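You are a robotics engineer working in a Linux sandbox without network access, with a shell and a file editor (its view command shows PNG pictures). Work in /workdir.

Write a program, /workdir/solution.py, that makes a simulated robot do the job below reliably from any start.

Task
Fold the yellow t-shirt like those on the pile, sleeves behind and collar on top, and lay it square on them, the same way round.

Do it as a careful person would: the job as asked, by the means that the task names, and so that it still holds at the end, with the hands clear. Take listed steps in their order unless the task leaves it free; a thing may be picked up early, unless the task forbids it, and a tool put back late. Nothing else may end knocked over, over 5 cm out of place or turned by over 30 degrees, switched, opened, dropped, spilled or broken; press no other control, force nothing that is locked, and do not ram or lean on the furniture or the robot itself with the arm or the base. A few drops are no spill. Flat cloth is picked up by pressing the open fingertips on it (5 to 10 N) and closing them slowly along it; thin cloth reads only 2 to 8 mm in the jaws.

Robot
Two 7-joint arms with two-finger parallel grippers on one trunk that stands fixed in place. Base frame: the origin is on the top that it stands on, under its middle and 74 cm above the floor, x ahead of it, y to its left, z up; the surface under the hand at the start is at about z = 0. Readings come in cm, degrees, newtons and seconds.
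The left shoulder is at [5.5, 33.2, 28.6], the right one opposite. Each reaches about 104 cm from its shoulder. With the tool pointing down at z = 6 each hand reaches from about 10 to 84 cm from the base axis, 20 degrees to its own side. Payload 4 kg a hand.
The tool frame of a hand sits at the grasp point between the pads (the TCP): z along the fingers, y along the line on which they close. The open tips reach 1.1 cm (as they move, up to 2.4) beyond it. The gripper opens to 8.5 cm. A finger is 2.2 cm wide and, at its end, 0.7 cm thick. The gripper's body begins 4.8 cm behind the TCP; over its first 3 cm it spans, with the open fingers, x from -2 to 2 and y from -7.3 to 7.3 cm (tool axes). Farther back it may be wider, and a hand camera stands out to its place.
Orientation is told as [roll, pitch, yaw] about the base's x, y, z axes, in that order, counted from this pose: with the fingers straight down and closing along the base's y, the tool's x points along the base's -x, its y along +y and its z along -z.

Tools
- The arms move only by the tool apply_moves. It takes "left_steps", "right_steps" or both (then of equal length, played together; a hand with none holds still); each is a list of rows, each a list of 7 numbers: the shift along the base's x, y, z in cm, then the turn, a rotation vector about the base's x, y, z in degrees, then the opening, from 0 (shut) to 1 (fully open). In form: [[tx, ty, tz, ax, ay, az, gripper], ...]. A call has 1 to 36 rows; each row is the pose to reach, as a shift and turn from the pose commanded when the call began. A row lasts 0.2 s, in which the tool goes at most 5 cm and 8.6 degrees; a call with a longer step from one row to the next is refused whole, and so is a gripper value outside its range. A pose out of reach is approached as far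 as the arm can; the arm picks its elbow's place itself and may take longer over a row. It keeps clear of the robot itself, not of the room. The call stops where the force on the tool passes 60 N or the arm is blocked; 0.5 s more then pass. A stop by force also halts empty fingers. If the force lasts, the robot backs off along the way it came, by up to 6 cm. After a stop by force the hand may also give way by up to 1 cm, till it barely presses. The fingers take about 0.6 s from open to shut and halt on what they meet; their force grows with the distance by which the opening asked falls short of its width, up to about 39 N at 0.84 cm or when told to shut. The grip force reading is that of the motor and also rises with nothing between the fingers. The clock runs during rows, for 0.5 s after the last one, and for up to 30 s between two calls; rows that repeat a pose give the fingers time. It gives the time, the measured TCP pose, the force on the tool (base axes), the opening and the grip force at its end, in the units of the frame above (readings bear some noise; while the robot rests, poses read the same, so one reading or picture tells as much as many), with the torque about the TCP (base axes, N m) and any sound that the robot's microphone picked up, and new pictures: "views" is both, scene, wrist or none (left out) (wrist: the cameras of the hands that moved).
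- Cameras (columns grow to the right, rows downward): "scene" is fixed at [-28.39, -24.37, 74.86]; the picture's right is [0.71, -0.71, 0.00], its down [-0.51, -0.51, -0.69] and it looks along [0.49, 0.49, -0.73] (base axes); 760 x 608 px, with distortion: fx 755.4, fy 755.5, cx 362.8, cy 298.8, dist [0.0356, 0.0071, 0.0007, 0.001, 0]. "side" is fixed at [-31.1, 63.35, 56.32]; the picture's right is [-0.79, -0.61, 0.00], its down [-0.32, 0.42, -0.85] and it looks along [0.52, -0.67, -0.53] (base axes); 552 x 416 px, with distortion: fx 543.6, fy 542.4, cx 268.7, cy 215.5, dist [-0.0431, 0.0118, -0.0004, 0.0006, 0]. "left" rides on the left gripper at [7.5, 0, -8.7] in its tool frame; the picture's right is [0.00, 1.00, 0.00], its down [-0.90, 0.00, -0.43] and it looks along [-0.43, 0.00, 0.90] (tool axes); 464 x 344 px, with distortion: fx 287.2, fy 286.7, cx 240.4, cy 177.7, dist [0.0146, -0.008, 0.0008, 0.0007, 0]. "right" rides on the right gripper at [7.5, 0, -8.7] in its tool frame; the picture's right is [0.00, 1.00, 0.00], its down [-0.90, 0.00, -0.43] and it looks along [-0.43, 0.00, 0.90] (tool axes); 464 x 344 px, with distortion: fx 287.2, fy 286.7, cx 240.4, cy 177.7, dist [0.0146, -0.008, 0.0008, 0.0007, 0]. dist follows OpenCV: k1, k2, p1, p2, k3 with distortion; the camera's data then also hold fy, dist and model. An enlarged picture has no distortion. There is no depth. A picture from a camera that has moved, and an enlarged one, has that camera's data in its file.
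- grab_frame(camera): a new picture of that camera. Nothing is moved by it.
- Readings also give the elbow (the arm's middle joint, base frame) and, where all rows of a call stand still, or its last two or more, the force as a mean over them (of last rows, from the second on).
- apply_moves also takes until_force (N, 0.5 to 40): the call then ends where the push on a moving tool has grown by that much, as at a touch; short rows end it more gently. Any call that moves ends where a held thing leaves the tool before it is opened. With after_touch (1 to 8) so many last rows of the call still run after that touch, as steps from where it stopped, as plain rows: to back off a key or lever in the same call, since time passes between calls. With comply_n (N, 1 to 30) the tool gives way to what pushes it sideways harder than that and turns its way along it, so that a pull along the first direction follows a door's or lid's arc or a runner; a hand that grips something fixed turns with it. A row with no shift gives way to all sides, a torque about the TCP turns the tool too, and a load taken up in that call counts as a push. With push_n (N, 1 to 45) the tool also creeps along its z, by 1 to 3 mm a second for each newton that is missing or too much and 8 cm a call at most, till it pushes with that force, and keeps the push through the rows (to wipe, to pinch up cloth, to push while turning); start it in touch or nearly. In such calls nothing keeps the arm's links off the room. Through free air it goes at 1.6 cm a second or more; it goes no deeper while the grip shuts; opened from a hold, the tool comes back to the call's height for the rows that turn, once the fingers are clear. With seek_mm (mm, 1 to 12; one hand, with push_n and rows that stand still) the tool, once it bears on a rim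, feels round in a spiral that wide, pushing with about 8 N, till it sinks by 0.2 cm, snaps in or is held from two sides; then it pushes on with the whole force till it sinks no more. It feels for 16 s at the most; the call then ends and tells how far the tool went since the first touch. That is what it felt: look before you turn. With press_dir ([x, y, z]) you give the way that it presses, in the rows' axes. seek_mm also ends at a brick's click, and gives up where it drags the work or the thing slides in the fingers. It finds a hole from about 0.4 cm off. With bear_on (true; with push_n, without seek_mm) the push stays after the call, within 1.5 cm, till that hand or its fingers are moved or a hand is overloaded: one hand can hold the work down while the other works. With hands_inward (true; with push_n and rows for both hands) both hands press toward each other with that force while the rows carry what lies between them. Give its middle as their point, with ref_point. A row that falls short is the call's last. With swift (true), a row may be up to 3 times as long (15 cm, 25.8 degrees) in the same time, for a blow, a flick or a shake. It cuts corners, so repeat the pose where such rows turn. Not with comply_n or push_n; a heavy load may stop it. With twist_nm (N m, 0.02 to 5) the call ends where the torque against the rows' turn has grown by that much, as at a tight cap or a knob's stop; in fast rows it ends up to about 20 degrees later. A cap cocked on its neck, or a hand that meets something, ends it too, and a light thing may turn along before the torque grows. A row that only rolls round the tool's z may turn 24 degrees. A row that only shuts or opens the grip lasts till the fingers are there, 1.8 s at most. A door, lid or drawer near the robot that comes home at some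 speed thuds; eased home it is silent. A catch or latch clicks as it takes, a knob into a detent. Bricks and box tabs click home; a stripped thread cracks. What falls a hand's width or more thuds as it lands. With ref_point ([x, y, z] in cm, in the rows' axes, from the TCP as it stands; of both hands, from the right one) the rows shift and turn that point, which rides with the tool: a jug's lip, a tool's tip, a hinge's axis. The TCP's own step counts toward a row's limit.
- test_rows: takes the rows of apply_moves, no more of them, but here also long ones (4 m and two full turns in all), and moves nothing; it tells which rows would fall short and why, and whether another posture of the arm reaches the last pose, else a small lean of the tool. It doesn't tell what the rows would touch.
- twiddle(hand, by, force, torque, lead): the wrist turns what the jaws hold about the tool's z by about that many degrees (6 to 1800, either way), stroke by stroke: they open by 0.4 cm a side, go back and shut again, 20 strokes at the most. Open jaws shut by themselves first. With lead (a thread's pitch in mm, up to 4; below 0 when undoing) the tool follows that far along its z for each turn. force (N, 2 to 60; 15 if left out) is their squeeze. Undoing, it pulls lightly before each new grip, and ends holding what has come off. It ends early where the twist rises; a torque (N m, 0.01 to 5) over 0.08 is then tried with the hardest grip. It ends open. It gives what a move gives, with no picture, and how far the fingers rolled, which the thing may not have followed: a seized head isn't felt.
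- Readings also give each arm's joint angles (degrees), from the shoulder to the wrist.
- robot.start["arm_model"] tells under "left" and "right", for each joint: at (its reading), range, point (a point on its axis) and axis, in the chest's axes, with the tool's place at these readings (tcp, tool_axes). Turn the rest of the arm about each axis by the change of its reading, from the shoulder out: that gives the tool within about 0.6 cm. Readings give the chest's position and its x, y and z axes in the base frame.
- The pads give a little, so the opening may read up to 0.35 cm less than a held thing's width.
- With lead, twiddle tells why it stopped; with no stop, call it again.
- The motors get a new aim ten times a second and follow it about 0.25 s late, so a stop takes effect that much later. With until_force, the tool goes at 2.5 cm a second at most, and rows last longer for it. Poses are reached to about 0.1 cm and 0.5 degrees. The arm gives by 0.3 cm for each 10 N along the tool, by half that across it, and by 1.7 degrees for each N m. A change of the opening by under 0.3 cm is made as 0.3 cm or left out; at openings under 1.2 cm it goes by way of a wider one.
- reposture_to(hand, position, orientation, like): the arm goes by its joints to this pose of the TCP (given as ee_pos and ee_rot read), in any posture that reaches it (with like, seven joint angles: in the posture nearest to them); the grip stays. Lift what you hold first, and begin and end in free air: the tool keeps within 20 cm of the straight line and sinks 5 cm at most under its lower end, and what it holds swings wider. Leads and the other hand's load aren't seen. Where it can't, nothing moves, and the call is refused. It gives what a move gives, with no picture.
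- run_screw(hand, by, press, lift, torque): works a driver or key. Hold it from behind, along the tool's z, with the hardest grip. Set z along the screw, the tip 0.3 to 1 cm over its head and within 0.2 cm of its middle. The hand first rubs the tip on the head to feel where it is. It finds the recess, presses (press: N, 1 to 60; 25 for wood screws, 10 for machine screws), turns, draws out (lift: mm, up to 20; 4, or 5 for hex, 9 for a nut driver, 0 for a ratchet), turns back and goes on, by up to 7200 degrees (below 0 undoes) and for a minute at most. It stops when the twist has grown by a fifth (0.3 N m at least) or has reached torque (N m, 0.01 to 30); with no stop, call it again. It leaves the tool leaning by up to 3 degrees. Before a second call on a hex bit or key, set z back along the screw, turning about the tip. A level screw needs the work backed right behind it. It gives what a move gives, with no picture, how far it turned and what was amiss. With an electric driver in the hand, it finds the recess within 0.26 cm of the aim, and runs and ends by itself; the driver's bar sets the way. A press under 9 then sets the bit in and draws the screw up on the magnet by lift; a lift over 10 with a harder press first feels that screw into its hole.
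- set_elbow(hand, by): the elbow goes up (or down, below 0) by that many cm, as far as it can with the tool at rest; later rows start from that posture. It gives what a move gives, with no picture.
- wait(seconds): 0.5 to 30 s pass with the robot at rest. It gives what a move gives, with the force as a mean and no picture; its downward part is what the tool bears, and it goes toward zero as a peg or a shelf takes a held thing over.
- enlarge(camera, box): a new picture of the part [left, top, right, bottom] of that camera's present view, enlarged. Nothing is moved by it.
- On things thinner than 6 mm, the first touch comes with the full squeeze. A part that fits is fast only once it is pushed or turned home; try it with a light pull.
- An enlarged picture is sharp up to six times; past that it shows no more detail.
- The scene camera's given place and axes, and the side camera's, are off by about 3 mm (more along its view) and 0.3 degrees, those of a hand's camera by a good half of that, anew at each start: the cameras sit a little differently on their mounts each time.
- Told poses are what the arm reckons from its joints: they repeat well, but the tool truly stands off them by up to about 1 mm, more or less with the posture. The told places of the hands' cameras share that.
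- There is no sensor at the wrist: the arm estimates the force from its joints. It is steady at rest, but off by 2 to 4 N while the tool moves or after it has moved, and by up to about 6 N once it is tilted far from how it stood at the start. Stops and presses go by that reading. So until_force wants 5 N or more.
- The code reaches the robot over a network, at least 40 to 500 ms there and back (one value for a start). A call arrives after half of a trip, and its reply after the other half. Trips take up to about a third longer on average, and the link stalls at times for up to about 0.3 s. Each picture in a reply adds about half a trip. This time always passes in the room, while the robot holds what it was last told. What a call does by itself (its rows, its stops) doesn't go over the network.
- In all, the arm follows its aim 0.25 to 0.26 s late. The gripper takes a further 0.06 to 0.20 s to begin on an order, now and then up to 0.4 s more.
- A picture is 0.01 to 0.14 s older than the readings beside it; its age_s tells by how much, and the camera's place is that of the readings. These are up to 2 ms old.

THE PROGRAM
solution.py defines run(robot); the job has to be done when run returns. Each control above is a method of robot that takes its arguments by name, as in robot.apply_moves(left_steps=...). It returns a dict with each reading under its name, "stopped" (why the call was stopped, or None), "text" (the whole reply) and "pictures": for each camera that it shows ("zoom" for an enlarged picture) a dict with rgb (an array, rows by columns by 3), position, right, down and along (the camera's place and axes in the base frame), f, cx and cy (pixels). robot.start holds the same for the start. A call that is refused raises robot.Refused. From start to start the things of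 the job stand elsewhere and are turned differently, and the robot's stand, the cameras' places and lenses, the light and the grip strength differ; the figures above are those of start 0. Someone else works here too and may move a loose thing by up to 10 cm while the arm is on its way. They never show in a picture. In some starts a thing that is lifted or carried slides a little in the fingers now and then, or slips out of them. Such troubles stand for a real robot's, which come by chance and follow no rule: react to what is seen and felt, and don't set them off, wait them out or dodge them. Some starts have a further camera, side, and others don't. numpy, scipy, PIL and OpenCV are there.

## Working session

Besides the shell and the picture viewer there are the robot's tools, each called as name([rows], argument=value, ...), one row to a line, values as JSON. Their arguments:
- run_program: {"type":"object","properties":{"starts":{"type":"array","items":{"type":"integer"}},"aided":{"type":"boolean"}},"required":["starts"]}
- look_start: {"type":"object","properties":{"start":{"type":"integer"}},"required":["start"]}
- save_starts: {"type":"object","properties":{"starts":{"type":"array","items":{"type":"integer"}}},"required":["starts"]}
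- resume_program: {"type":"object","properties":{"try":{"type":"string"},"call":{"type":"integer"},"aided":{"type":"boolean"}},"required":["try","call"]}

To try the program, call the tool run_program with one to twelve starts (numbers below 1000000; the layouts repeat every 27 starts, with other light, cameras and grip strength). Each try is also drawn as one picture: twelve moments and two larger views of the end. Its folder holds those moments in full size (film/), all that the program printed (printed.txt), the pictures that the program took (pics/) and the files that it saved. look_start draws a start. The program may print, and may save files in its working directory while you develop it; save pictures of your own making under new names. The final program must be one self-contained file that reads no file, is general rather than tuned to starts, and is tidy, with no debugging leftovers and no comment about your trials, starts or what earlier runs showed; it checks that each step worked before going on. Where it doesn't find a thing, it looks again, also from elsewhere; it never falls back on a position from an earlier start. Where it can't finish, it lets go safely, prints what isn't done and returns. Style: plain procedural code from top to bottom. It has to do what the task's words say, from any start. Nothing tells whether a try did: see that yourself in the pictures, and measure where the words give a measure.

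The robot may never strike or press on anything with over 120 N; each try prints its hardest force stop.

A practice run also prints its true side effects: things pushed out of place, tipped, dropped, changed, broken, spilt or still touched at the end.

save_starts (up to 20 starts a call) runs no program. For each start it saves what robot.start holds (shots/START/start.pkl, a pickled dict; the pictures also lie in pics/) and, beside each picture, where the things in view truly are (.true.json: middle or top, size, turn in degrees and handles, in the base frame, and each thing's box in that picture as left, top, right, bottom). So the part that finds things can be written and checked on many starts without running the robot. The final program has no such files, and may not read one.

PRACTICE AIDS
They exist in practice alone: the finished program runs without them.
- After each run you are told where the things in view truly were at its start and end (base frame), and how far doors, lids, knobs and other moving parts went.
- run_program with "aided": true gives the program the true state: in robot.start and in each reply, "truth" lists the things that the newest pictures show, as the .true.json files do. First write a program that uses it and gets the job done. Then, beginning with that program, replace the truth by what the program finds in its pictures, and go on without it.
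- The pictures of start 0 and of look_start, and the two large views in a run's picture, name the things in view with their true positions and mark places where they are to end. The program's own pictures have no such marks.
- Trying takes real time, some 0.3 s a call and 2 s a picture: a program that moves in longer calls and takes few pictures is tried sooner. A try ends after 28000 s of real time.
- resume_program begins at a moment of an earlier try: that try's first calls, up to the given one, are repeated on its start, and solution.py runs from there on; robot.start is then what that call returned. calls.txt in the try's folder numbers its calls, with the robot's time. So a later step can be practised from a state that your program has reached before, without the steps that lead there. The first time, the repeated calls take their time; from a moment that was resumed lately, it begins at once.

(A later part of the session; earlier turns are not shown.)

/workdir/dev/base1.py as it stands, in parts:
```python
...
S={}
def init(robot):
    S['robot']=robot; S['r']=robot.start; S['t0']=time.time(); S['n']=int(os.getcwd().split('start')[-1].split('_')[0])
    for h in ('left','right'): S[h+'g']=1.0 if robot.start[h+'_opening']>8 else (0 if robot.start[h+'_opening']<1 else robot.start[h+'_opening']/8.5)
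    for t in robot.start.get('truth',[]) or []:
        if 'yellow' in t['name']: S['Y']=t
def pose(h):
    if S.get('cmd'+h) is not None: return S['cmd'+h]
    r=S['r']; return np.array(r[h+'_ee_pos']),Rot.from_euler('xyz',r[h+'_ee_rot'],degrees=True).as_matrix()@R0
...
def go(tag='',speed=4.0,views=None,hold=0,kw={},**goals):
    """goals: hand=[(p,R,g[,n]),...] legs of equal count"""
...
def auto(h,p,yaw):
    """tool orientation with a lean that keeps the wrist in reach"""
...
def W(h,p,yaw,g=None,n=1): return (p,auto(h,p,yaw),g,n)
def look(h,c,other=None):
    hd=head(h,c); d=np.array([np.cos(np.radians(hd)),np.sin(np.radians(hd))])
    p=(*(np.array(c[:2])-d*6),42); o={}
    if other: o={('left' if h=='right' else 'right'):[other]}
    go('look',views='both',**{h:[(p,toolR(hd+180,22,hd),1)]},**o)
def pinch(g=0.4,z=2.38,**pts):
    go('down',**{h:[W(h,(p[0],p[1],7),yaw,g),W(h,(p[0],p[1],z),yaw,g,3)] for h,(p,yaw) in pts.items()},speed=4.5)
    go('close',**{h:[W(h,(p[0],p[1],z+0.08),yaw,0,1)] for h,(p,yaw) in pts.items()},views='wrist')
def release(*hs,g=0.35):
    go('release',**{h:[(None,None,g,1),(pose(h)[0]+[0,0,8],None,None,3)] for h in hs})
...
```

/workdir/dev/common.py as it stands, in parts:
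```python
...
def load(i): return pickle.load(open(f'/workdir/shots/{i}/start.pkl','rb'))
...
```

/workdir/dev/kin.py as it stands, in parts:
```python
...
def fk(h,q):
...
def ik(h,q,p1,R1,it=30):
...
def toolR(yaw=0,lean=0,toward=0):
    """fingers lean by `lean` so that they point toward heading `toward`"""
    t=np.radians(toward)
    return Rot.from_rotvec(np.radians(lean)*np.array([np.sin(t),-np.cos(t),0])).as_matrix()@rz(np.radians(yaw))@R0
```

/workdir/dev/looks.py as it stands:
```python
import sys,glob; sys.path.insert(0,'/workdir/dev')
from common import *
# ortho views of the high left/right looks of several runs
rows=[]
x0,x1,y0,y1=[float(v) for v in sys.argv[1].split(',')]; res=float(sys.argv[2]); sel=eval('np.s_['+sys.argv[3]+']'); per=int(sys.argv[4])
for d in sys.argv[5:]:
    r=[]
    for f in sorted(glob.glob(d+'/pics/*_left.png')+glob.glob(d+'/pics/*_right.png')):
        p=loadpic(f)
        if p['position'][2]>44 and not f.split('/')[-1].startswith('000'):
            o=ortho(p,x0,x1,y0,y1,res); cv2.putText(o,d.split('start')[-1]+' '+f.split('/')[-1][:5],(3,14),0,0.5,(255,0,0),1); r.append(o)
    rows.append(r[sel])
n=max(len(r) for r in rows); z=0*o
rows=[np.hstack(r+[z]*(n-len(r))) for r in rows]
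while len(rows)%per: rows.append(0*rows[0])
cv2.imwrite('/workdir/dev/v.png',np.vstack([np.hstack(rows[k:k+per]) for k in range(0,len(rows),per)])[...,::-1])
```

View /workdir/dev/v.png

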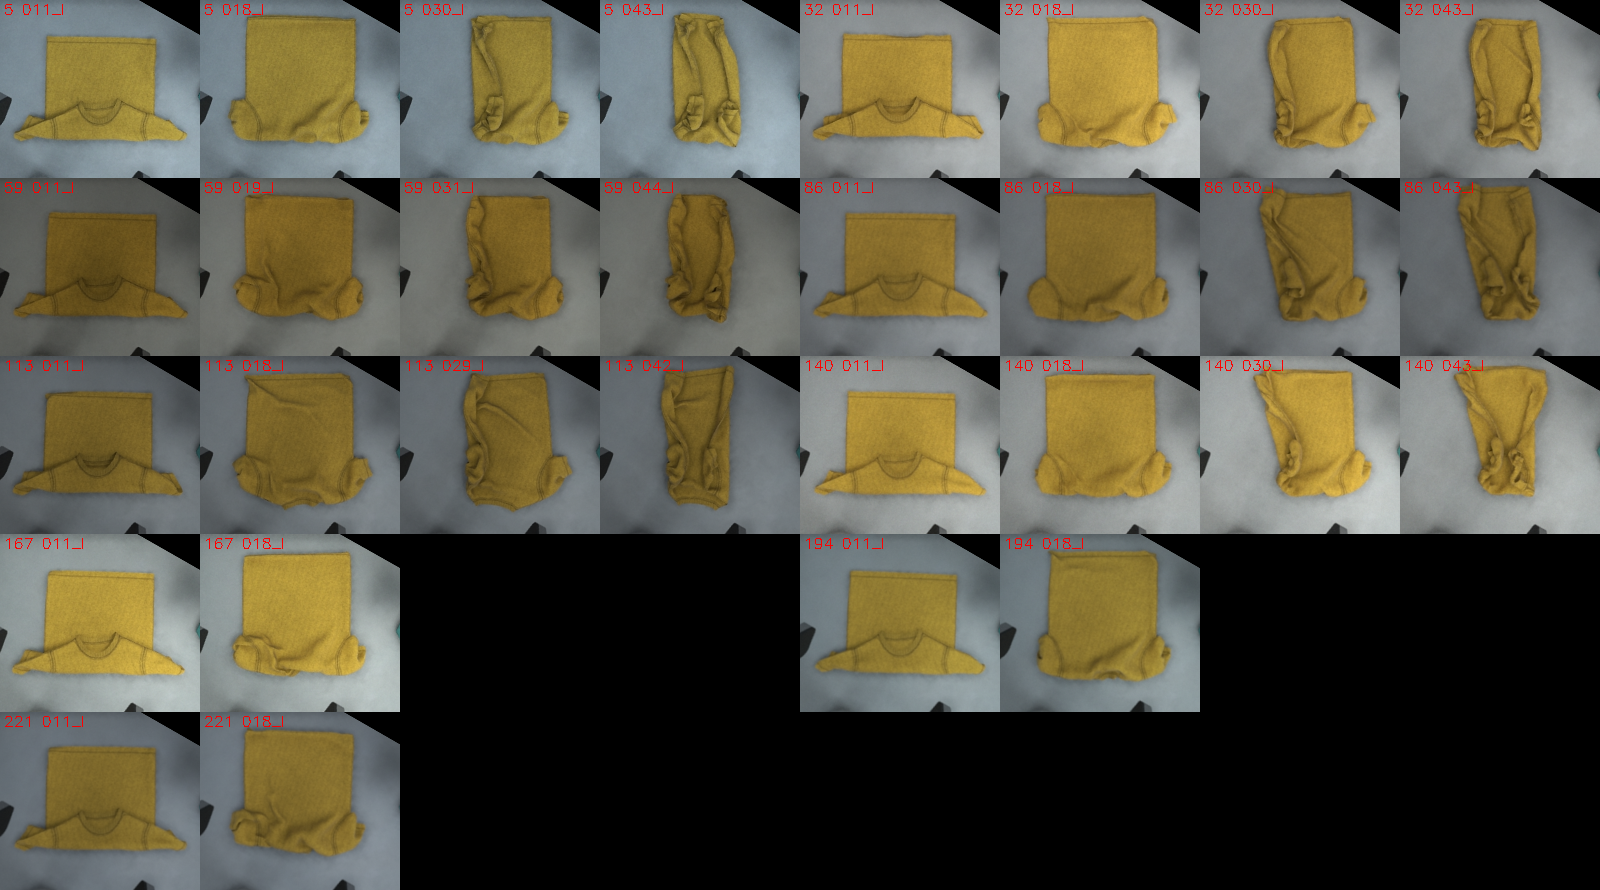

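```bash
cd /workdir/runs; python3 /workdir/dev/looks.py 14,56,-8,42 0.125 : 1 007_start{32,113}; grep -A3 "hem \|look" 007_start113/log.txt | grep "own\|real" | head -12;  grep "SHORT" 007_start167/log.txt | head -4 | cut -c1-250
```

```text
[285s real, t=25.1] look 
[293s real, t=28.5] down 
[496s real, t=41.8] hem 
     own [[52.6, 31.6, 1.1], [51.2, 3.6, 0.2], [27.3, -0.3, 0.9], [28.0, 30.8, 0.1]] neck [18.0, 16.3, 0.2] open 0.85 top 3.7 c [33.9, 16.7, 0.7]
[514s real, t=47.7] look 
[521s real, t=51.1] down 
[678s real, t=70.0] look 
[681s real, t=73.1] away 
[814s real, t=96.1] look 
     SHORT: ['left hand out of reach, approached as far as the arm can: row 9 (row 9: joint 6, 7 at its end (1 is at the shoulder); short by 0.9 cm and 3.0 degrees)']
     SHORT: ['left hand out of reach, approached as far as the arm can: row 1 (row 1: joint 6, 7 at its end (1 is at the shoulder); short by 1.8 cm and 4.0 degrees)']
     SHORT: ['left hand out of reach, approached as far as the arm can: row 1 (row 1: joint 6, 7 at its end (1 is at the shoulder); short by 2.1 cm and 4.0 degrees)']
     SHORT: ['left hand out of reach, approached as far as the arm can: row 1 (row 1: joint 6, 7 at its end (1 is at the shoulder); short by 2.1 cm and 4.0 degrees)']
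```

View /workdir/dev/v.png

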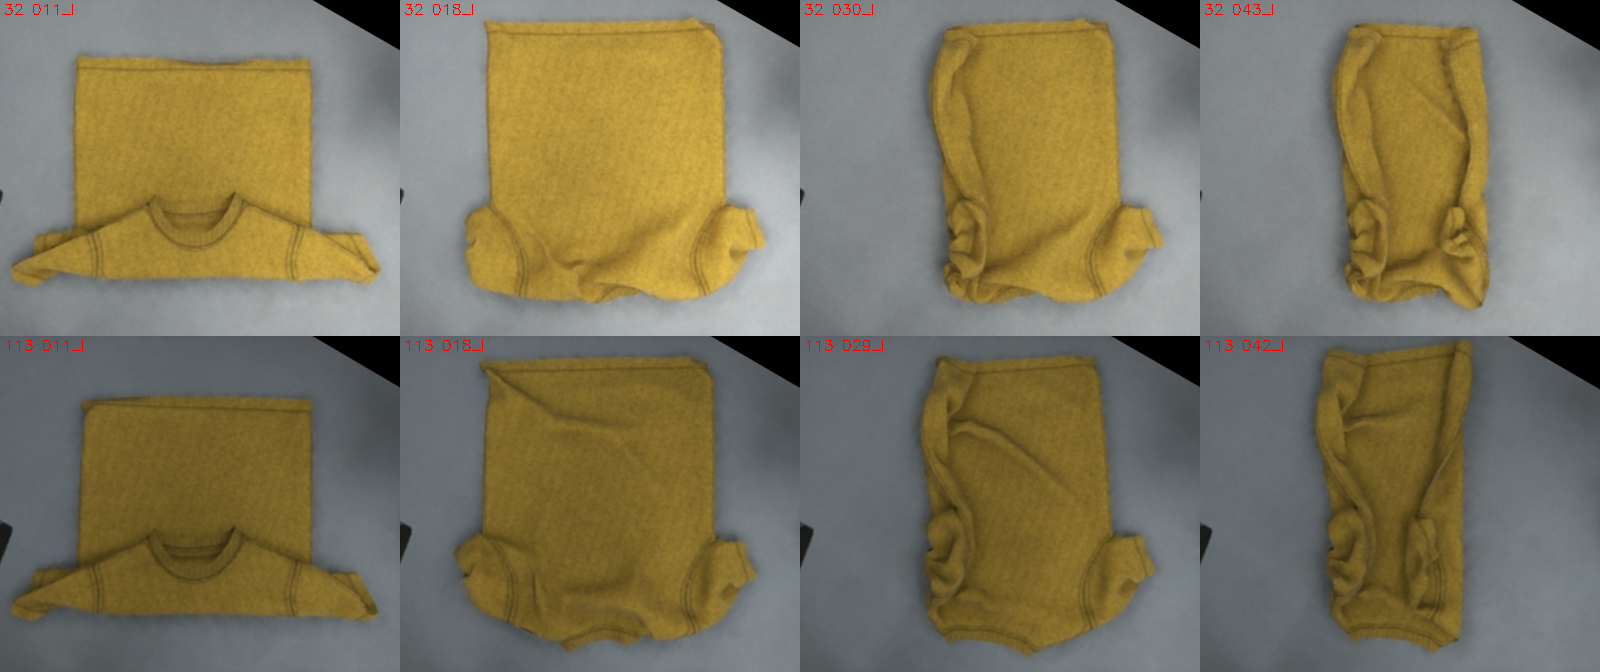

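```bash
cd /workdir; cat >> dev/base1.py <<'EOF'
def stage1(x1=27,y0=17):
    go('above',right=[((16,15,9),toolR(0),0.6),((16,15,6.5),None,None)],left=[((40,45,25),toolR(-90),0.5),(None,None,None)])
    go('down',right=[((16,15,2),None,None)],speed=1,kw=dict(until_force=5))
    z=pose('right')[0][2]
    go('slide',right=[((40,12,z),None,None,8),((40,12,10),None,None),((40,5,12),toolR(-30),0.4)],views='wrist')
    c=np.array(S['Y']['own_corners'])
    pinch(right=(c[2]+[0,-0.3,0],-90),left=(c[3]+[-1.5,0.3,0],-120))
    def two(x,z,span,yr=-90,yl=-90): return W('right',(x,y0-span/2,z),yr,0),W('left',(x,y0+span/2,z),yl,0)
    L=[two(42,22,28),two(x1+24,36,44),two(x1+25,29,44),two(x1+14,15,44),two(x1,4,44)]
    go('lay',speed=3.5,right=[l[0] for l in L],left=[l[1] for l in L])
    release('left','right'); look('left',(34,17),W('right',(36,-12,15),-90,0.4))
def tip(p,R,g):
    """TCP for the middle of the fingertips at p"""
    ext=np.interp(g,[0,0.4,0.5,0.6,0.8,1],[2.35,2.27,2.2,2.08,1.7,1.1])
    return np.array(p,float)-R[:,2]*ext
def flap(v):
    c=np.array(S['Y']['own_corners'])[:,:2]; N=np.array(S['Y']['neck'][:2]); xf=N[0]-7.6; y0=N[1]
    # (hands, lateral, distance of the free edge from the fold, lean, tip height, opening, shift)
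    two,lat,edge,lean,zt,g,push=[(0,0,7.8,0,0.45,0.45,0),(0,0,7.8,0,0.65,0.45,0),(0,0,7.8,0,0.25,0.45,0),(0,0,7.8,35,0.45,0.35,2.5),
      (1,9,8.3,0,0.25,0.4,0),(1,9,8.3,0,0.45,0.4,0),(1,9,8.3,0,0.65,0.4,0),(1,9,8.3,35,0.45,0.35,2.5),(1,9,8.3,35,0.3,0.35,2.5),(1,12,6.8,0,0.5,0.4,0),(1,12,6.8,20,0.4,0.35,2.0),(0,5.3,9.8,0,0.55,0.4,0)][v]
    hands=[('left',1),('right',-1)] if two else [('right',1)]
    if not two: go('away',left=[W('left',(36,45,20),-90,0.4)])
    A={};B={};C={};R={}
    for h,s in hands:
        R[h]=toolR(-90 if h=='left' or not two else 90,lean,180) if not(two and h=='right') else toolR(-90,lean,180)
        w=g*8.5/2; l=np.radians(lean)
        low=np.array([xf+edge+(1.0 if lean else 0.7),y0+s*lat,zt+0.7*np.sin(l)])   # inner corner of the finger beyond the edge
        mid=low+w*np.array([-np.cos(l),0,np.sin(l)])
        p=tip(mid,R[h],g); A[h]=[(p+[0,0,5],R[h],g),(p,R[h],g,3)]
        if push: A[h].append((p-[push,0,0],R[h],g,4))
        q=tip(low-[push,0,0],R[h],0) if lean else tip(mid,R[h],0)
        B[h]=[(q,R[h],0,3 if lean else 1)]
        r=q[0]-xf; C[h]=[]
        for k in range(1,7):
            t=np.pi*k/6; Rk=toolR(-90,lean*(1-k/6),180)
            pp=np.array([xf+r*np.cos(t)-1.0*k/6,q[1],3.0+0.8*r*np.sin(t)])
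            C[h].append((pp,Rk if k<4 else auto(h,pp,-90),0))
    go('down',**A,views='wrist'); go('close',**B,views='wrist'); go('flip',**C,views='wrist'); release(*C)
    look('left',(34,17),W('right',(36,-12,15),-90,0.4))
EOF
cat > solution.py <<'EOF'
import sys; sys.path.insert(0,'/workdir/dev')
from base1 import *
def run(robot):
    init(robot); v=(S['n']//27)
    stage1(); flap(v)
EOF
cat > dev/t4.py <<'EOF'
import sys,json,glob; sys.path.insert(0,'/workdir/dev')
from kin import *
np.set_printoptions(precision=2,suppress=True,linewidth=150)
D=[d for f in glob.glob('/workdir/runs/007*/walk.json') for d in json.load(open(f))[4:]]
def swivel(h,q):
    p,R,P,A=fk(h,q); d=P[5]-P[1]; d/=np.linalg.norm(d); up=np.array([0,0,1.])-d*d[2]; up/=np.linalg.norm(up); e=P[3]-P[1]
    return np.degrees(np.arctan2(e@np.cross(d,up),e@up))
rows=[]
for h,q0,q1 in D:
    p,Q,_,_=fk(h,q0); p1,R1,_,_=fk(h,q1); rv=Rot.from_matrix(R1@Q.T).as_rotvec(); q=np.array(q0)
    for f in np.linspace(0.1,1,10): q,e=ik(h,q,p+(p1-p)*f,Rot.from_rotvec(rv*f).as_matrix()@Q,8)
    n=max(np.ceil(np.linalg.norm(p1-p)/4),np.ceil(np.degrees(np.linalg.norm(rv))/8))
    rows.append([h=='left',swivel(h,q0),swivel(h,q1),swivel(h,q),n,*q1])
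rows=np.array(rows); print(len(rows)); print(rows[:24:2]); print(rows[1:24:2])
print('keep',np.std(rows[:,2]-rows[:,1]),'minnorm',np.std(rows[:,2]-rows[:,3]),np.median(np.abs(rows[:,2]-rows[:,3])))
EOF
python3 dev/t4.py
```

```text
258
[[  1.   -10.28  -0.44  -0.49   4.   -30.8  -18.7   -0.6  113.2   -5.7   69.6  -75.  ]
 [  1.    -0.44   2.15   2.14   3.   -29.6   -9.6  -10.9  119.7    4.4   47.   -81.  ]
 [  1.     2.15  -6.49  -2.72   4.   -11.2   -7.8   27.3  114.4    2.5   64.   -33.6 ]
 [  1.    -6.49  11.45  11.53   4.   -17.4   21.1   29.6   85.2  -10.3   77.9   -4.5 ]
 [  1.    11.45  14.35  14.61   5.    11.2   22.6   34.7   85.1    9.2   83.8  -55.2 ]
 [  1.    14.35   5.89   6.01   5.     2.5    9.4   29.8   79.9   -3.2   90.3  -23.5 ]
 [  1.     5.89  14.66  14.84   3.    -9.4   19.8   36.    69.1   -9.4   94.6  -26.1 ]
 [  1.    14.66  13.86  14.07   5.    -7.7   24.5   29.4   65.2   -0.3   95.1   -2.1 ]
 [  1.    13.86  -6.16  -8.5    5.     0.3  -12.4   13.6  115.9   19.7   55.6  -47.1 ]
 [  1.    -6.16   1.78   1.26   5.     3.     2.8   36.1   92.     5.6   86.9   -2.5 ]
 [  1.     1.78  14.39  14.58   4.    -7.2   17.1   41.4   79.3    1.6  111.     2.6 ]
 [  1.    14.39  17.29  17.52   2.   -16.6   21.6   39.2   67.3   -1.4  110.9   19.8 ]]
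[[  0.    -4.9   -1.56  -2.48   4.    37.9    5.2   22.2  131.2  -28.7   42.9    4.7 ]
 [  0.    -1.56   8.3    8.48   3.    33.9  -11.8   23.3  129.8  -19.    60.5  -11.3 ]
 [  0.     8.3   -4.21  -4.2    4.    37.2   12.    21.3  115.4   -7.4   68.   -11.2 ]
 [  0.    -4.21  -1.37  -1.42   2.    30.9    4.1   24.6  116.3   -1.3   65.9    0.9 ]
 [  0.    -1.37  -7.27  -7.47   2.    21.8   17.6   24.   103.5  -11.5   73.1   25.5 ]
 [  0.    -7.27  -7.92  -7.39   4.    18.2   32.2   16.4   98.7  -33.5   67.3   35.7 ]
 [  0.    -7.92  -7.09  -7.34   2.    11.2   29.5   15.8   95.8  -29.5   78.6   44.1 ]
 [  0.    -7.09  -4.1   -4.41   4.    28.6   12.5   19.1   95.6  -17.7   91.    -3.  ]
 [  0.    -4.1    1.52   1.55   5.    43.9   -2.5    6.2  103.    -0.8   79.8   -9.6 ]
 [  0.     1.52   1.17   1.16   4.    49.1    1.7   -0.8  101.4    7.7   96.6  -43.4 ]
 [  0.     1.17  -1.56  -0.62   6.    38.1   15.     8.9  114.6   -3.1   54.3  -18.7 ]
 [  0.    -1.56  -8.58  -8.85   5.    47.6   23.4   22.8  114.1   18.4   46.   -53.8 ]]
keep 18.07563368623421 minnorm 2.495775518847857 0.32012118699026004
```

run_program(starts=[5,32,59,86,113,140,167,194,221,248,275,302], aided=true)

```text
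start 5: the program ran to its end; ended at 42 s after 14 calls; force stops 0; side effects: none; picture: runs/008_start5/film.png
truly, at the start (base frame, cm): yellow t-shirt middle [13.5, 16.2, 2.3], its own corners (two of the hem, then the upper outer ends) [[4.6, 14.3, 0.2], [11.5, 8.3, 1.5], [18.9, 7.3, 1.1], [10.0, 26.3, 0.1]], the middle of its top edge [24.2, 12.7, 1.4], 24% lying open; folded white t-shirt middle [29.8, -20.4, 3.0], turned -63.0 degrees; folded teal t-shirt middle [29.9, -19.5, 1.0], turned -66.0 degrees
truly, at the end (base frame, cm): yellow t-shirt middle [26.1, 17.2, 1.2], its own corners (two of the hem, then the upper outer ends) [[37.1, 29.4, 0.3], [36.7, 3.9, 0.4], [25.7, -3.1, 1.4], [24.7, 37.9, 1.5]], the middle of its top edge [18.3, 16.8, 0.9], 47% lying open; folded white t-shirt middle [29.8, -20.4, 3.0], turned -63.0 degrees; folded teal t-shirt middle [29.9, -19.5, 1.0], turned -66.0 degrees

start 32: the program ran to its end; ended at 41 s after 14 calls; force stops 0; side effects: none; picture: runs/008_start32/film.png
truly, at the start (base frame, cm): yellow t-shirt middle [13.5, 16.2, 2.3], its own corners (two of the hem, then the upper outer ends) [[4.6, 14.3, 0.2], [11.5, 8.3, 1.5], [18.9, 7.3, 1.1], [10.0, 26.3, 0.1]], the middle of its top edge [24.2, 12.8, 1.4], 24% lying open; folded white t-shirt middle [29.8, -20.3, 3.0], turned -63.0 degrees; folded teal t-shirt middle [29.9, -19.5, 1.0], turned -66.0 degrees
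truly, at the end (base frame, cm): yellow t-shirt middle [29.3, 17.8, 1.0], its own corners (two of the hem, then the upper outer ends) [[42.2, 21.2, 0.9], [41.3, 12.9, 0.3], [23.9, -3.3, 1.0], [26.6, 38.3, 1.9]], the middle of its top edge [19.3, 17.1, 2.0], 58% lying open; folded white t-shirt middle [29.8, -20.3, 3.0], turned -63.0 degrees; folded teal t-shirt middle [29.9, -19.5, 1.0], turned -66.0 degrees

start 59: the program ran to its end; ended at 47 s after 14 calls; force stops 0; side effects: none; picture: runs/008_start59/film.png
truly, at the start (base frame, cm): yellow t-shirt middle [13.5, 16.2, 2.3], its own corners (two of the hem, then the upper outer ends) [[4.6, 14.3, 0.2], [11.5, 8.3, 1.5], [18.9, 7.3, 1.1], [10.0, 26.3, 0.1]], the middle of its top edge [24.2, 12.7, 1.4], 24% lying open; folded white t-shirt middle [29.8, -20.4, 3.0], turned -63.0 degrees; folded teal t-shirt middle [29.9, -19.5, 1.0], turned -66.0 degrees
truly, at the end (base frame, cm): yellow t-shirt middle [26.7, 17.4, 1.2], its own corners (two of the hem, then the upper outer ends) [[38.5, 29.3, 0.2], [37.2, 4.8, 0.9], [27.1, -2.7, 1.4], [25.1, 37.9, 1.6]], the middle of its top edge [18.8, 17.4, 0.2], 44% lying open; folded white t-shirt middle [29.8, -20.4, 3.0], turned -63.0 degrees; folded teal t-shirt middle [29.9, -19.5, 1.0], turned -66.0 degrees

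start 86: the program ran to its end; ended at 45 s after 14 calls; force stops 0; side effects: none; picture: runs/008_start86/film.png
truly, at the start (base frame, cm): yellow t-shirt middle [13.5, 16.2, 2.3], its own corners (two of the hem, then the upper outer ends) [[4.6, 14.3, 0.2], [11.5, 8.3, 1.5], [18.9, 7.3, 1.1], [10.0, 26.3, 0.1]], the middle of its top edge [24.2, 12.7, 1.4], 24% lying open; folded white t-shirt middle [29.8, -20.4, 3.0], turned -63.0 degrees; folded teal t-shirt middle [29.9, -19.5, 1.0], turned -66.0 degrees
truly, at the end (base frame, cm): yellow t-shirt middle [27.5, 17.4, 1.0], its own corners (two of the hem, then the upper outer ends) [[38.2, 30.4, 0.8], [40.5, 9.7, 1.9], [21.7, -4.2, 0.9], [24.9, 38.2, 1.3]], the middle of its top edge [16.3, 17.2, 0.2], 62% lying open; folded white t-shirt middle [29.8, -20.4, 3.0], turned -63.0 degrees; folded teal t-shirt middle [29.9, -19.5, 1.0], turned -66.0 degrees

start 113: the program ran to its end; ended at 45 s after 13 calls; force stops 0; side effects: none; picture: runs/008_start113/film.png
truly, at the start (base frame, cm): yellow t-shirt middle [13.5, 16.2, 2.3], its own corners (two of the hem, then the upper outer ends) [[4.6, 14.3, 0.2], [11.5, 8.3, 1.5], [18.9, 7.3, 1.1], [10.0, 26.3, 0.1]], the middle of its top edge [24.2, 12.8, 1.4], 24% lying open; folded white t-shirt middle [29.8, -20.3, 3.0], turned -63.0 degrees; folded teal t-shirt middle [29.9, -19.5, 1.0], turned -66.0 degrees
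truly, at the end (base frame, cm): yellow t-shirt middle [24.4, 17.2, 1.1], its own corners (two of the hem, then the upper outer ends) [[34.6, 30.8, 1.6], [34.6, 3.2, 1.2], [25.5, -3.8, 0.1], [22.4, 38.5, 1.1]], the middle of its top edge [17.9, 17.3, 0.7], 45% lying open; folded white t-shirt middle [29.8, -20.3, 3.0], turned -63.0 degrees; folded teal t-shirt middle [29.9, -19.5, 1.0], turned -66.0 degrees

start 140: the program ran to its end; ended at 41 s after 13 calls; force stops 0; side effects: none; picture: runs/008_start140/film.png
truly, at the start (base frame, cm): yellow t-shirt middle [13.5, 16.2, 2.3], its own corners (two of the hem, then the upper outer ends) [[4.6, 14.3, 0.2], [11.5, 8.3, 1.5], [18.9, 7.3, 1.1], [10.0, 26.3, 0.1]], the middle of its top edge [24.2, 12.8, 1.4], 24% lying open; folded white t-shirt middle [29.8, -20.3, 3.0], turned -63.0 degrees; folded teal t-shirt middle [29.9, -19.5, 1.0], turned -66.0 degrees
truly, at the end (base frame, cm): yellow t-shirt middle [25.6, 17.3, 1.1], its own corners (two of the hem, then the upper outer ends) [[34.3, 32.9, 1.0], [36.7, 4.6, 1.1], [25.2, -3.6, 1.8], [23.4, 37.9, 1.2]], the middle of its top edge [17.5, 16.7, 0.2], 49% lying open; folded white t-shirt middle [29.8, -20.3, 3.0], turned -63.0 degrees; folded teal t-shirt middle [29.9, -19.5, 1.0], turned -66.0 degrees

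start 167: the program ran to its end; ended at 38 s after 13 calls; force stops 0; side effects: none; picture: runs/008_start167/film.png
truly, at the start (base frame, cm): yellow t-shirt middle [13.5, 16.2, 2.3], its own corners (two of the hem, then the upper outer ends) [[4.6, 14.3, 0.2], [11.5, 8.3, 1.5], [18.9, 7.3, 1.1], [10.0, 26.3, 0.1]], the middle of its top edge [24.2, 12.8, 1.4], 24% lying open; folded white t-shirt middle [29.8, -20.3, 3.0], turned -63.0 degrees; folded teal t-shirt middle [29.9, -19.5, 1.0], turned -66.0 degrees
truly, at the end (base frame, cm): yellow t-shirt middle [35.8, 16.9, 0.7], its own corners (two of the hem, then the upper outer ends) [[53.1, 29.8, 0.2], [51.4, 1.6, 0.2], [27.5, -3.9, 1.0], [29.9, 39.6, 0.8]], the middle of its top edge [36.7, 17.3, 0.7], 70% lying open; folded white t-shirt middle [29.8, -20.3, 3.0], turned -63.0 degrees; folded teal t-shirt middle [29.9, -19.5, 1.0], turned -66.0 degrees

start 194: the program ran to its end; ended at 44 s after 13 calls; force stops 0; side effects: none; picture: runs/008_start194/film.png
truly, at the start (base frame, cm): yellow t-shirt middle [13.5, 16.2, 2.3], its own corners (two of the hem, then the upper outer ends) [[4.6, 14.3, 0.2], [11.5, 8.3, 1.5], [18.9, 7.3, 1.1], [10.0, 26.3, 0.1]], the middle of its top edge [24.2, 12.7, 1.4], 24% lying open; folded white t-shirt middle [29.8, -20.4, 3.0], turned -63.0 degrees; folded teal t-shirt middle [29.9, -19.5, 1.0], turned -66.0 degrees
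truly, at the end (base frame, cm): yellow t-shirt middle [34.8, 16.9, 0.7], its own corners (two of the hem, then the upper outer ends) [[51.0, 28.8, 0.7], [50.6, 2.2, 0.2], [27.5, -4.2, 1.0], [28.2, 39.0, 0.2]], the middle of its top edge [35.9, 17.1, 0.6], 67% lying open; folded white t-shirt middle [29.8, -20.4, 3.0], turned -63.0 degrees; folded teal t-shirt middle [29.9, -19.5, 1.0], turned -66.0 degrees

start 221: the program ran to its end; ended at 42 s after 13 calls; force stops 0; side effects: none; picture: runs/008_start221/film.png
truly, at the start (base frame, cm): yellow t-shirt middle [13.5, 16.2, 2.3], its own corners (two of the hem, then the upper outer ends) [[4.6, 14.3, 0.2], [11.5, 8.3, 1.5], [18.9, 7.3, 1.1], [10.0, 26.3, 0.1]], the middle of its top edge [24.2, 12.8, 1.4], 24% lying open; folded white t-shirt middle [29.8, -20.3, 3.0], turned -63.0 degrees; folded teal t-shirt middle [29.9, -19.5, 1.0], turned -66.0 degrees
truly, at the end (base frame, cm): yellow t-shirt middle [33.6, 17.1, 0.7], its own corners (two of the hem, then the upper outer ends) [[51.0, 30.9, 0.2], [49.5, 1.8, 0.8], [26.3, -4.0, 1.2], [27.8, 39.6, 1.4]], the middle of its top edge [33.8, 17.2, 0.6], 70% lying open; folded white t-shirt middle [29.8, -20.3, 3.0], turned -63.0 degrees; folded teal t-shirt middle [29.9, -19.5, 1.0], turned -66.0 degrees

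start 248: the program ran to its end; ended at 49 s after 13 calls; force stops 0; side effects: none; picture: runs/008_start248/film.png
truly, at the start (base frame, cm): yellow t-shirt middle [13.5, 16.2, 2.3], its own corners (two of the hem, then the upper outer ends) [[4.6, 14.3, 0.2], [11.5, 8.3, 1.5], [18.9, 7.3, 1.1], [10.0, 26.3, 0.1]], the middle of its top edge [24.2, 12.8, 1.4], 24% lying open; folded white t-shirt middle [29.8, -20.3, 3.0], turned -63.0 degrees; folded teal t-shirt middle [29.9, -19.5, 1.0], turned -66.0 degrees
truly, at the end (base frame, cm): yellow t-shirt middle [26.1, 17.7, 0.8], its own corners (two of the hem, then the upper outer ends) [[37.9, 33.3, 1.0], [39.4, 4.6, 1.2], [24.5, -4.2, 0.8], [23.1, 39.3, 1.1]], the middle of its top edge [17.4, 17.6, 0.4], 57% lying open; folded white t-shirt middle [29.8, -20.3, 3.0], turned -63.0 degrees; folded teal t-shirt middle [29.9, -19.5, 1.0], turned -66.0 degrees

start 275: the program ran to its end; ended at 47 s after 13 calls; force stops 0; side effects: none; picture: runs/008_start275/film.png
truly, at the start (base frame, cm): yellow t-shirt middle [13.5, 16.2, 2.3], its own corners (two of the hem, then the upper outer ends) [[4.6, 14.3, 0.2], [11.5, 8.3, 1.5], [18.9, 7.3, 1.1], [10.0, 26.3, 0.1]], the middle of its top edge [24.2, 12.8, 1.4], 24% lying open; folded white t-shirt middle [29.8, -20.3, 3.0], turned -63.0 degrees; folded teal t-shirt middle [29.9, -19.5, 1.0], turned -66.0 degrees
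truly, at the end (base frame, cm): yellow t-shirt middle [24.6, 17.7, 0.8], its own corners (two of the hem, then the upper outer ends) [[36.2, 33.0, 0.2], [36.6, 3.5, 0.6], [23.2, -4.1, 0.8], [22.7, 39.5, 1.1]], the middle of its top edge [16.8, 17.2, 0.2], 53% lying open; folded white t-shirt middle [29.8, -20.3, 3.0], turned -63.0 degrees; folded teal t-shirt middle [29.9, -19.5, 1.0], turned -66.0 degrees

start 302: the program ran to its end; ended at 45 s after 14 calls; force stops 0; side effects: none; picture: runs/008_start302/film.png
truly, at the start (base frame, cm): yellow t-shirt middle [13.5, 16.2, 2.3], its own corners (two of the hem, then the upper outer ends) [[4.6, 14.3, 0.2], [11.5, 8.3, 1.5], [18.9, 7.3, 1.1], [10.0, 26.3, 0.1]], the middle of its top edge [24.2, 12.8, 1.4], 24% lying open; folded white t-shirt middle [29.8, -20.3, 3.0], turned -63.0 degrees; folded teal t-shirt middle [29.9, -19.5, 1.0], turned -66.0 degrees
truly, at the end (base frame, cm): yellow t-shirt middle [35.6, 17.3, 0.7], its own corners (two of the hem, then the upper outer ends) [[51.3, 30.3, 0.2], [50.8, 2.3, 0.3], [27.7, -4.3, 1.0], [28.8, 39.3, 0.8]], the middle of its top edge [36.5, 17.5, 1.0], 67% lying open; folded white t-shirt middle [29.8, -20.3, 3.0], turned -63.0 degrees; folded teal t-shirt middle [29.9, -19.5, 1.0], turned -66.0 degrees
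```

```bash
cd /workdir/runs; grep -c SHORT 008*/log.txt | tr '\n' ' '; python3 /workdir/dev/looks.py 10,58,-10,44 0.2 -1: 6 008_start{5,32,59,86,113,140,167,194,221,248,275,302}; for s in 5 32 59 86 113 140 167 194 221 248 275 302; do echo $s; grep -A2 "close" 008_start$s/log.txt | tail -2 | grep -v own | cut -c1-100; done
```

```text
008_start113/log.txt:0 008_start140/log.txt:0 008_start167/log.txt:0 008_start194/log.txt:0 008_start221/log.txt:0 008_start248/log.txt:0 008_start275/log.txt:0 008_start302/log.txt:0 008_start32/log.txt:0 008_start5/log.txt:0 008_start59/log.txt:0 008_start86/log.txt:0 5
     right [34.94, 16.96, 2.84] [0.0, 0.0, -90.0] F [-0.1, 0.3, 4.5] open 0.43 22.0 [69.5, 53.7, 18.
32
     right [35.16, 17.18, 2.84] [-0.3, 0.2, -90.0] F [0.3, -1.2, 0.5] open 0.36 32.9 [59.7, 53.3, 0.
59
     right [35.94, 17.21, 2.79] [-0.2, 0.3, -89.9] F [2.4, 0.3, 4.1] open 0.41 24.4 [69.3, 54.6, 20.
86
     right [34.97, 17.06, 2.66] [-35.5, 0.0, -90.0] F [-2.9, -1.9, 3.9] open 0.32 11.6 [50.0, 72.5, 
113
     left [35.26, 26.36, 2.73] [-0.2, -0.3, -89.9] F [-2.2, -0.7, 5.4] open 0.2 43.4 [14.4, 32.2, 2.
     right [35.15, 8.45, 2.78] [-0.6, 0.4, -89.5] F [1.0, 0.6, 9.3] open 0.44 6.9 [65.4, 46.9, 18.1,
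140
     left [35.43, 26.06, 2.83] [-0.3, 0.0, -89.7] F [-1.1, -1.7, 1.4] open 0.2 41.6 [11.2, 32.3, -2.
     right [35.36, 7.99, 2.81] [-0.1, 0.0, -90.1] F [-2.5, 0.2, 3.7] open 0.28 41.5 [65.8, 46.8, 18.
167
     left [35.07, 26.4, 3.02] [0.0, -0.1, -89.9] F [0.5, 1.2, -0.2] open 0.0 17.6 [3.8, 32.4, -11.5,
     right [35.11, 8.29, 2.9] [-0.2, 0.0, -90.1] F [-1.7, 0.0, -1.4] open 0.0 18.9 [66.6, 46.9, 19.5
194
     left [36.49, 26.12, 2.78] [-35.0, 0.0, -90.0] F [0.4, -0.2, 0.7] open 0.0 22.7 [1.9, 51.5, -9.5
     right [36.48, 8.04, 2.8] [-35.0, 0.0, -90.1] F [2.2, -0.5, -1.4] open 0.0 24.5 [44.8, 64.6, 10.
221
     left [36.06, 26.15, 2.56] [-35.0, 0.2, -90.1] F [-2.2, 0.1, -0.4] open 0.0 19.7 [7.3, 50.9, -1.
     right [36.0, 8.14, 2.55] [-34.9, -0.3, -89.9] F [0.0, -0.9, -0.8] open 0.0 19.6 [46.2, 64.5, 12
248
     left [33.56, 29.57, 2.88] [-0.2, -0.2, -89.8] F [-0.4, -1.3, 2.4] open 0.23 2.8 [7.7, 31.0, 1.5
     right [33.44, 5.56, 2.88] [0.0, 0.1, -90.1] F [-1.9, 1.0, 4.3] open 0.44 3.6 [63.9, 43.6, 14.6,
275
     left [34.7, 29.45, 2.96] [-20.2, 0.1, -89.9] F [-1.7, 0.6, 1.1] open 0.3 42.7 [8.5, 39.9, 5.0, 
     right [34.64, 5.47, 2.91] [-20.3, -0.1, -89.9] F [0.9, 0.9, 3.8] open 0.3 42.6 [51.9, 52.4, 13.
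302
     right [36.96, 22.8, 2.84] [-0.1, -0.3, -90.0] F [1.1, -1.2, -0.6] open 0.12 0.4 [69.3, 61.3, 20
```

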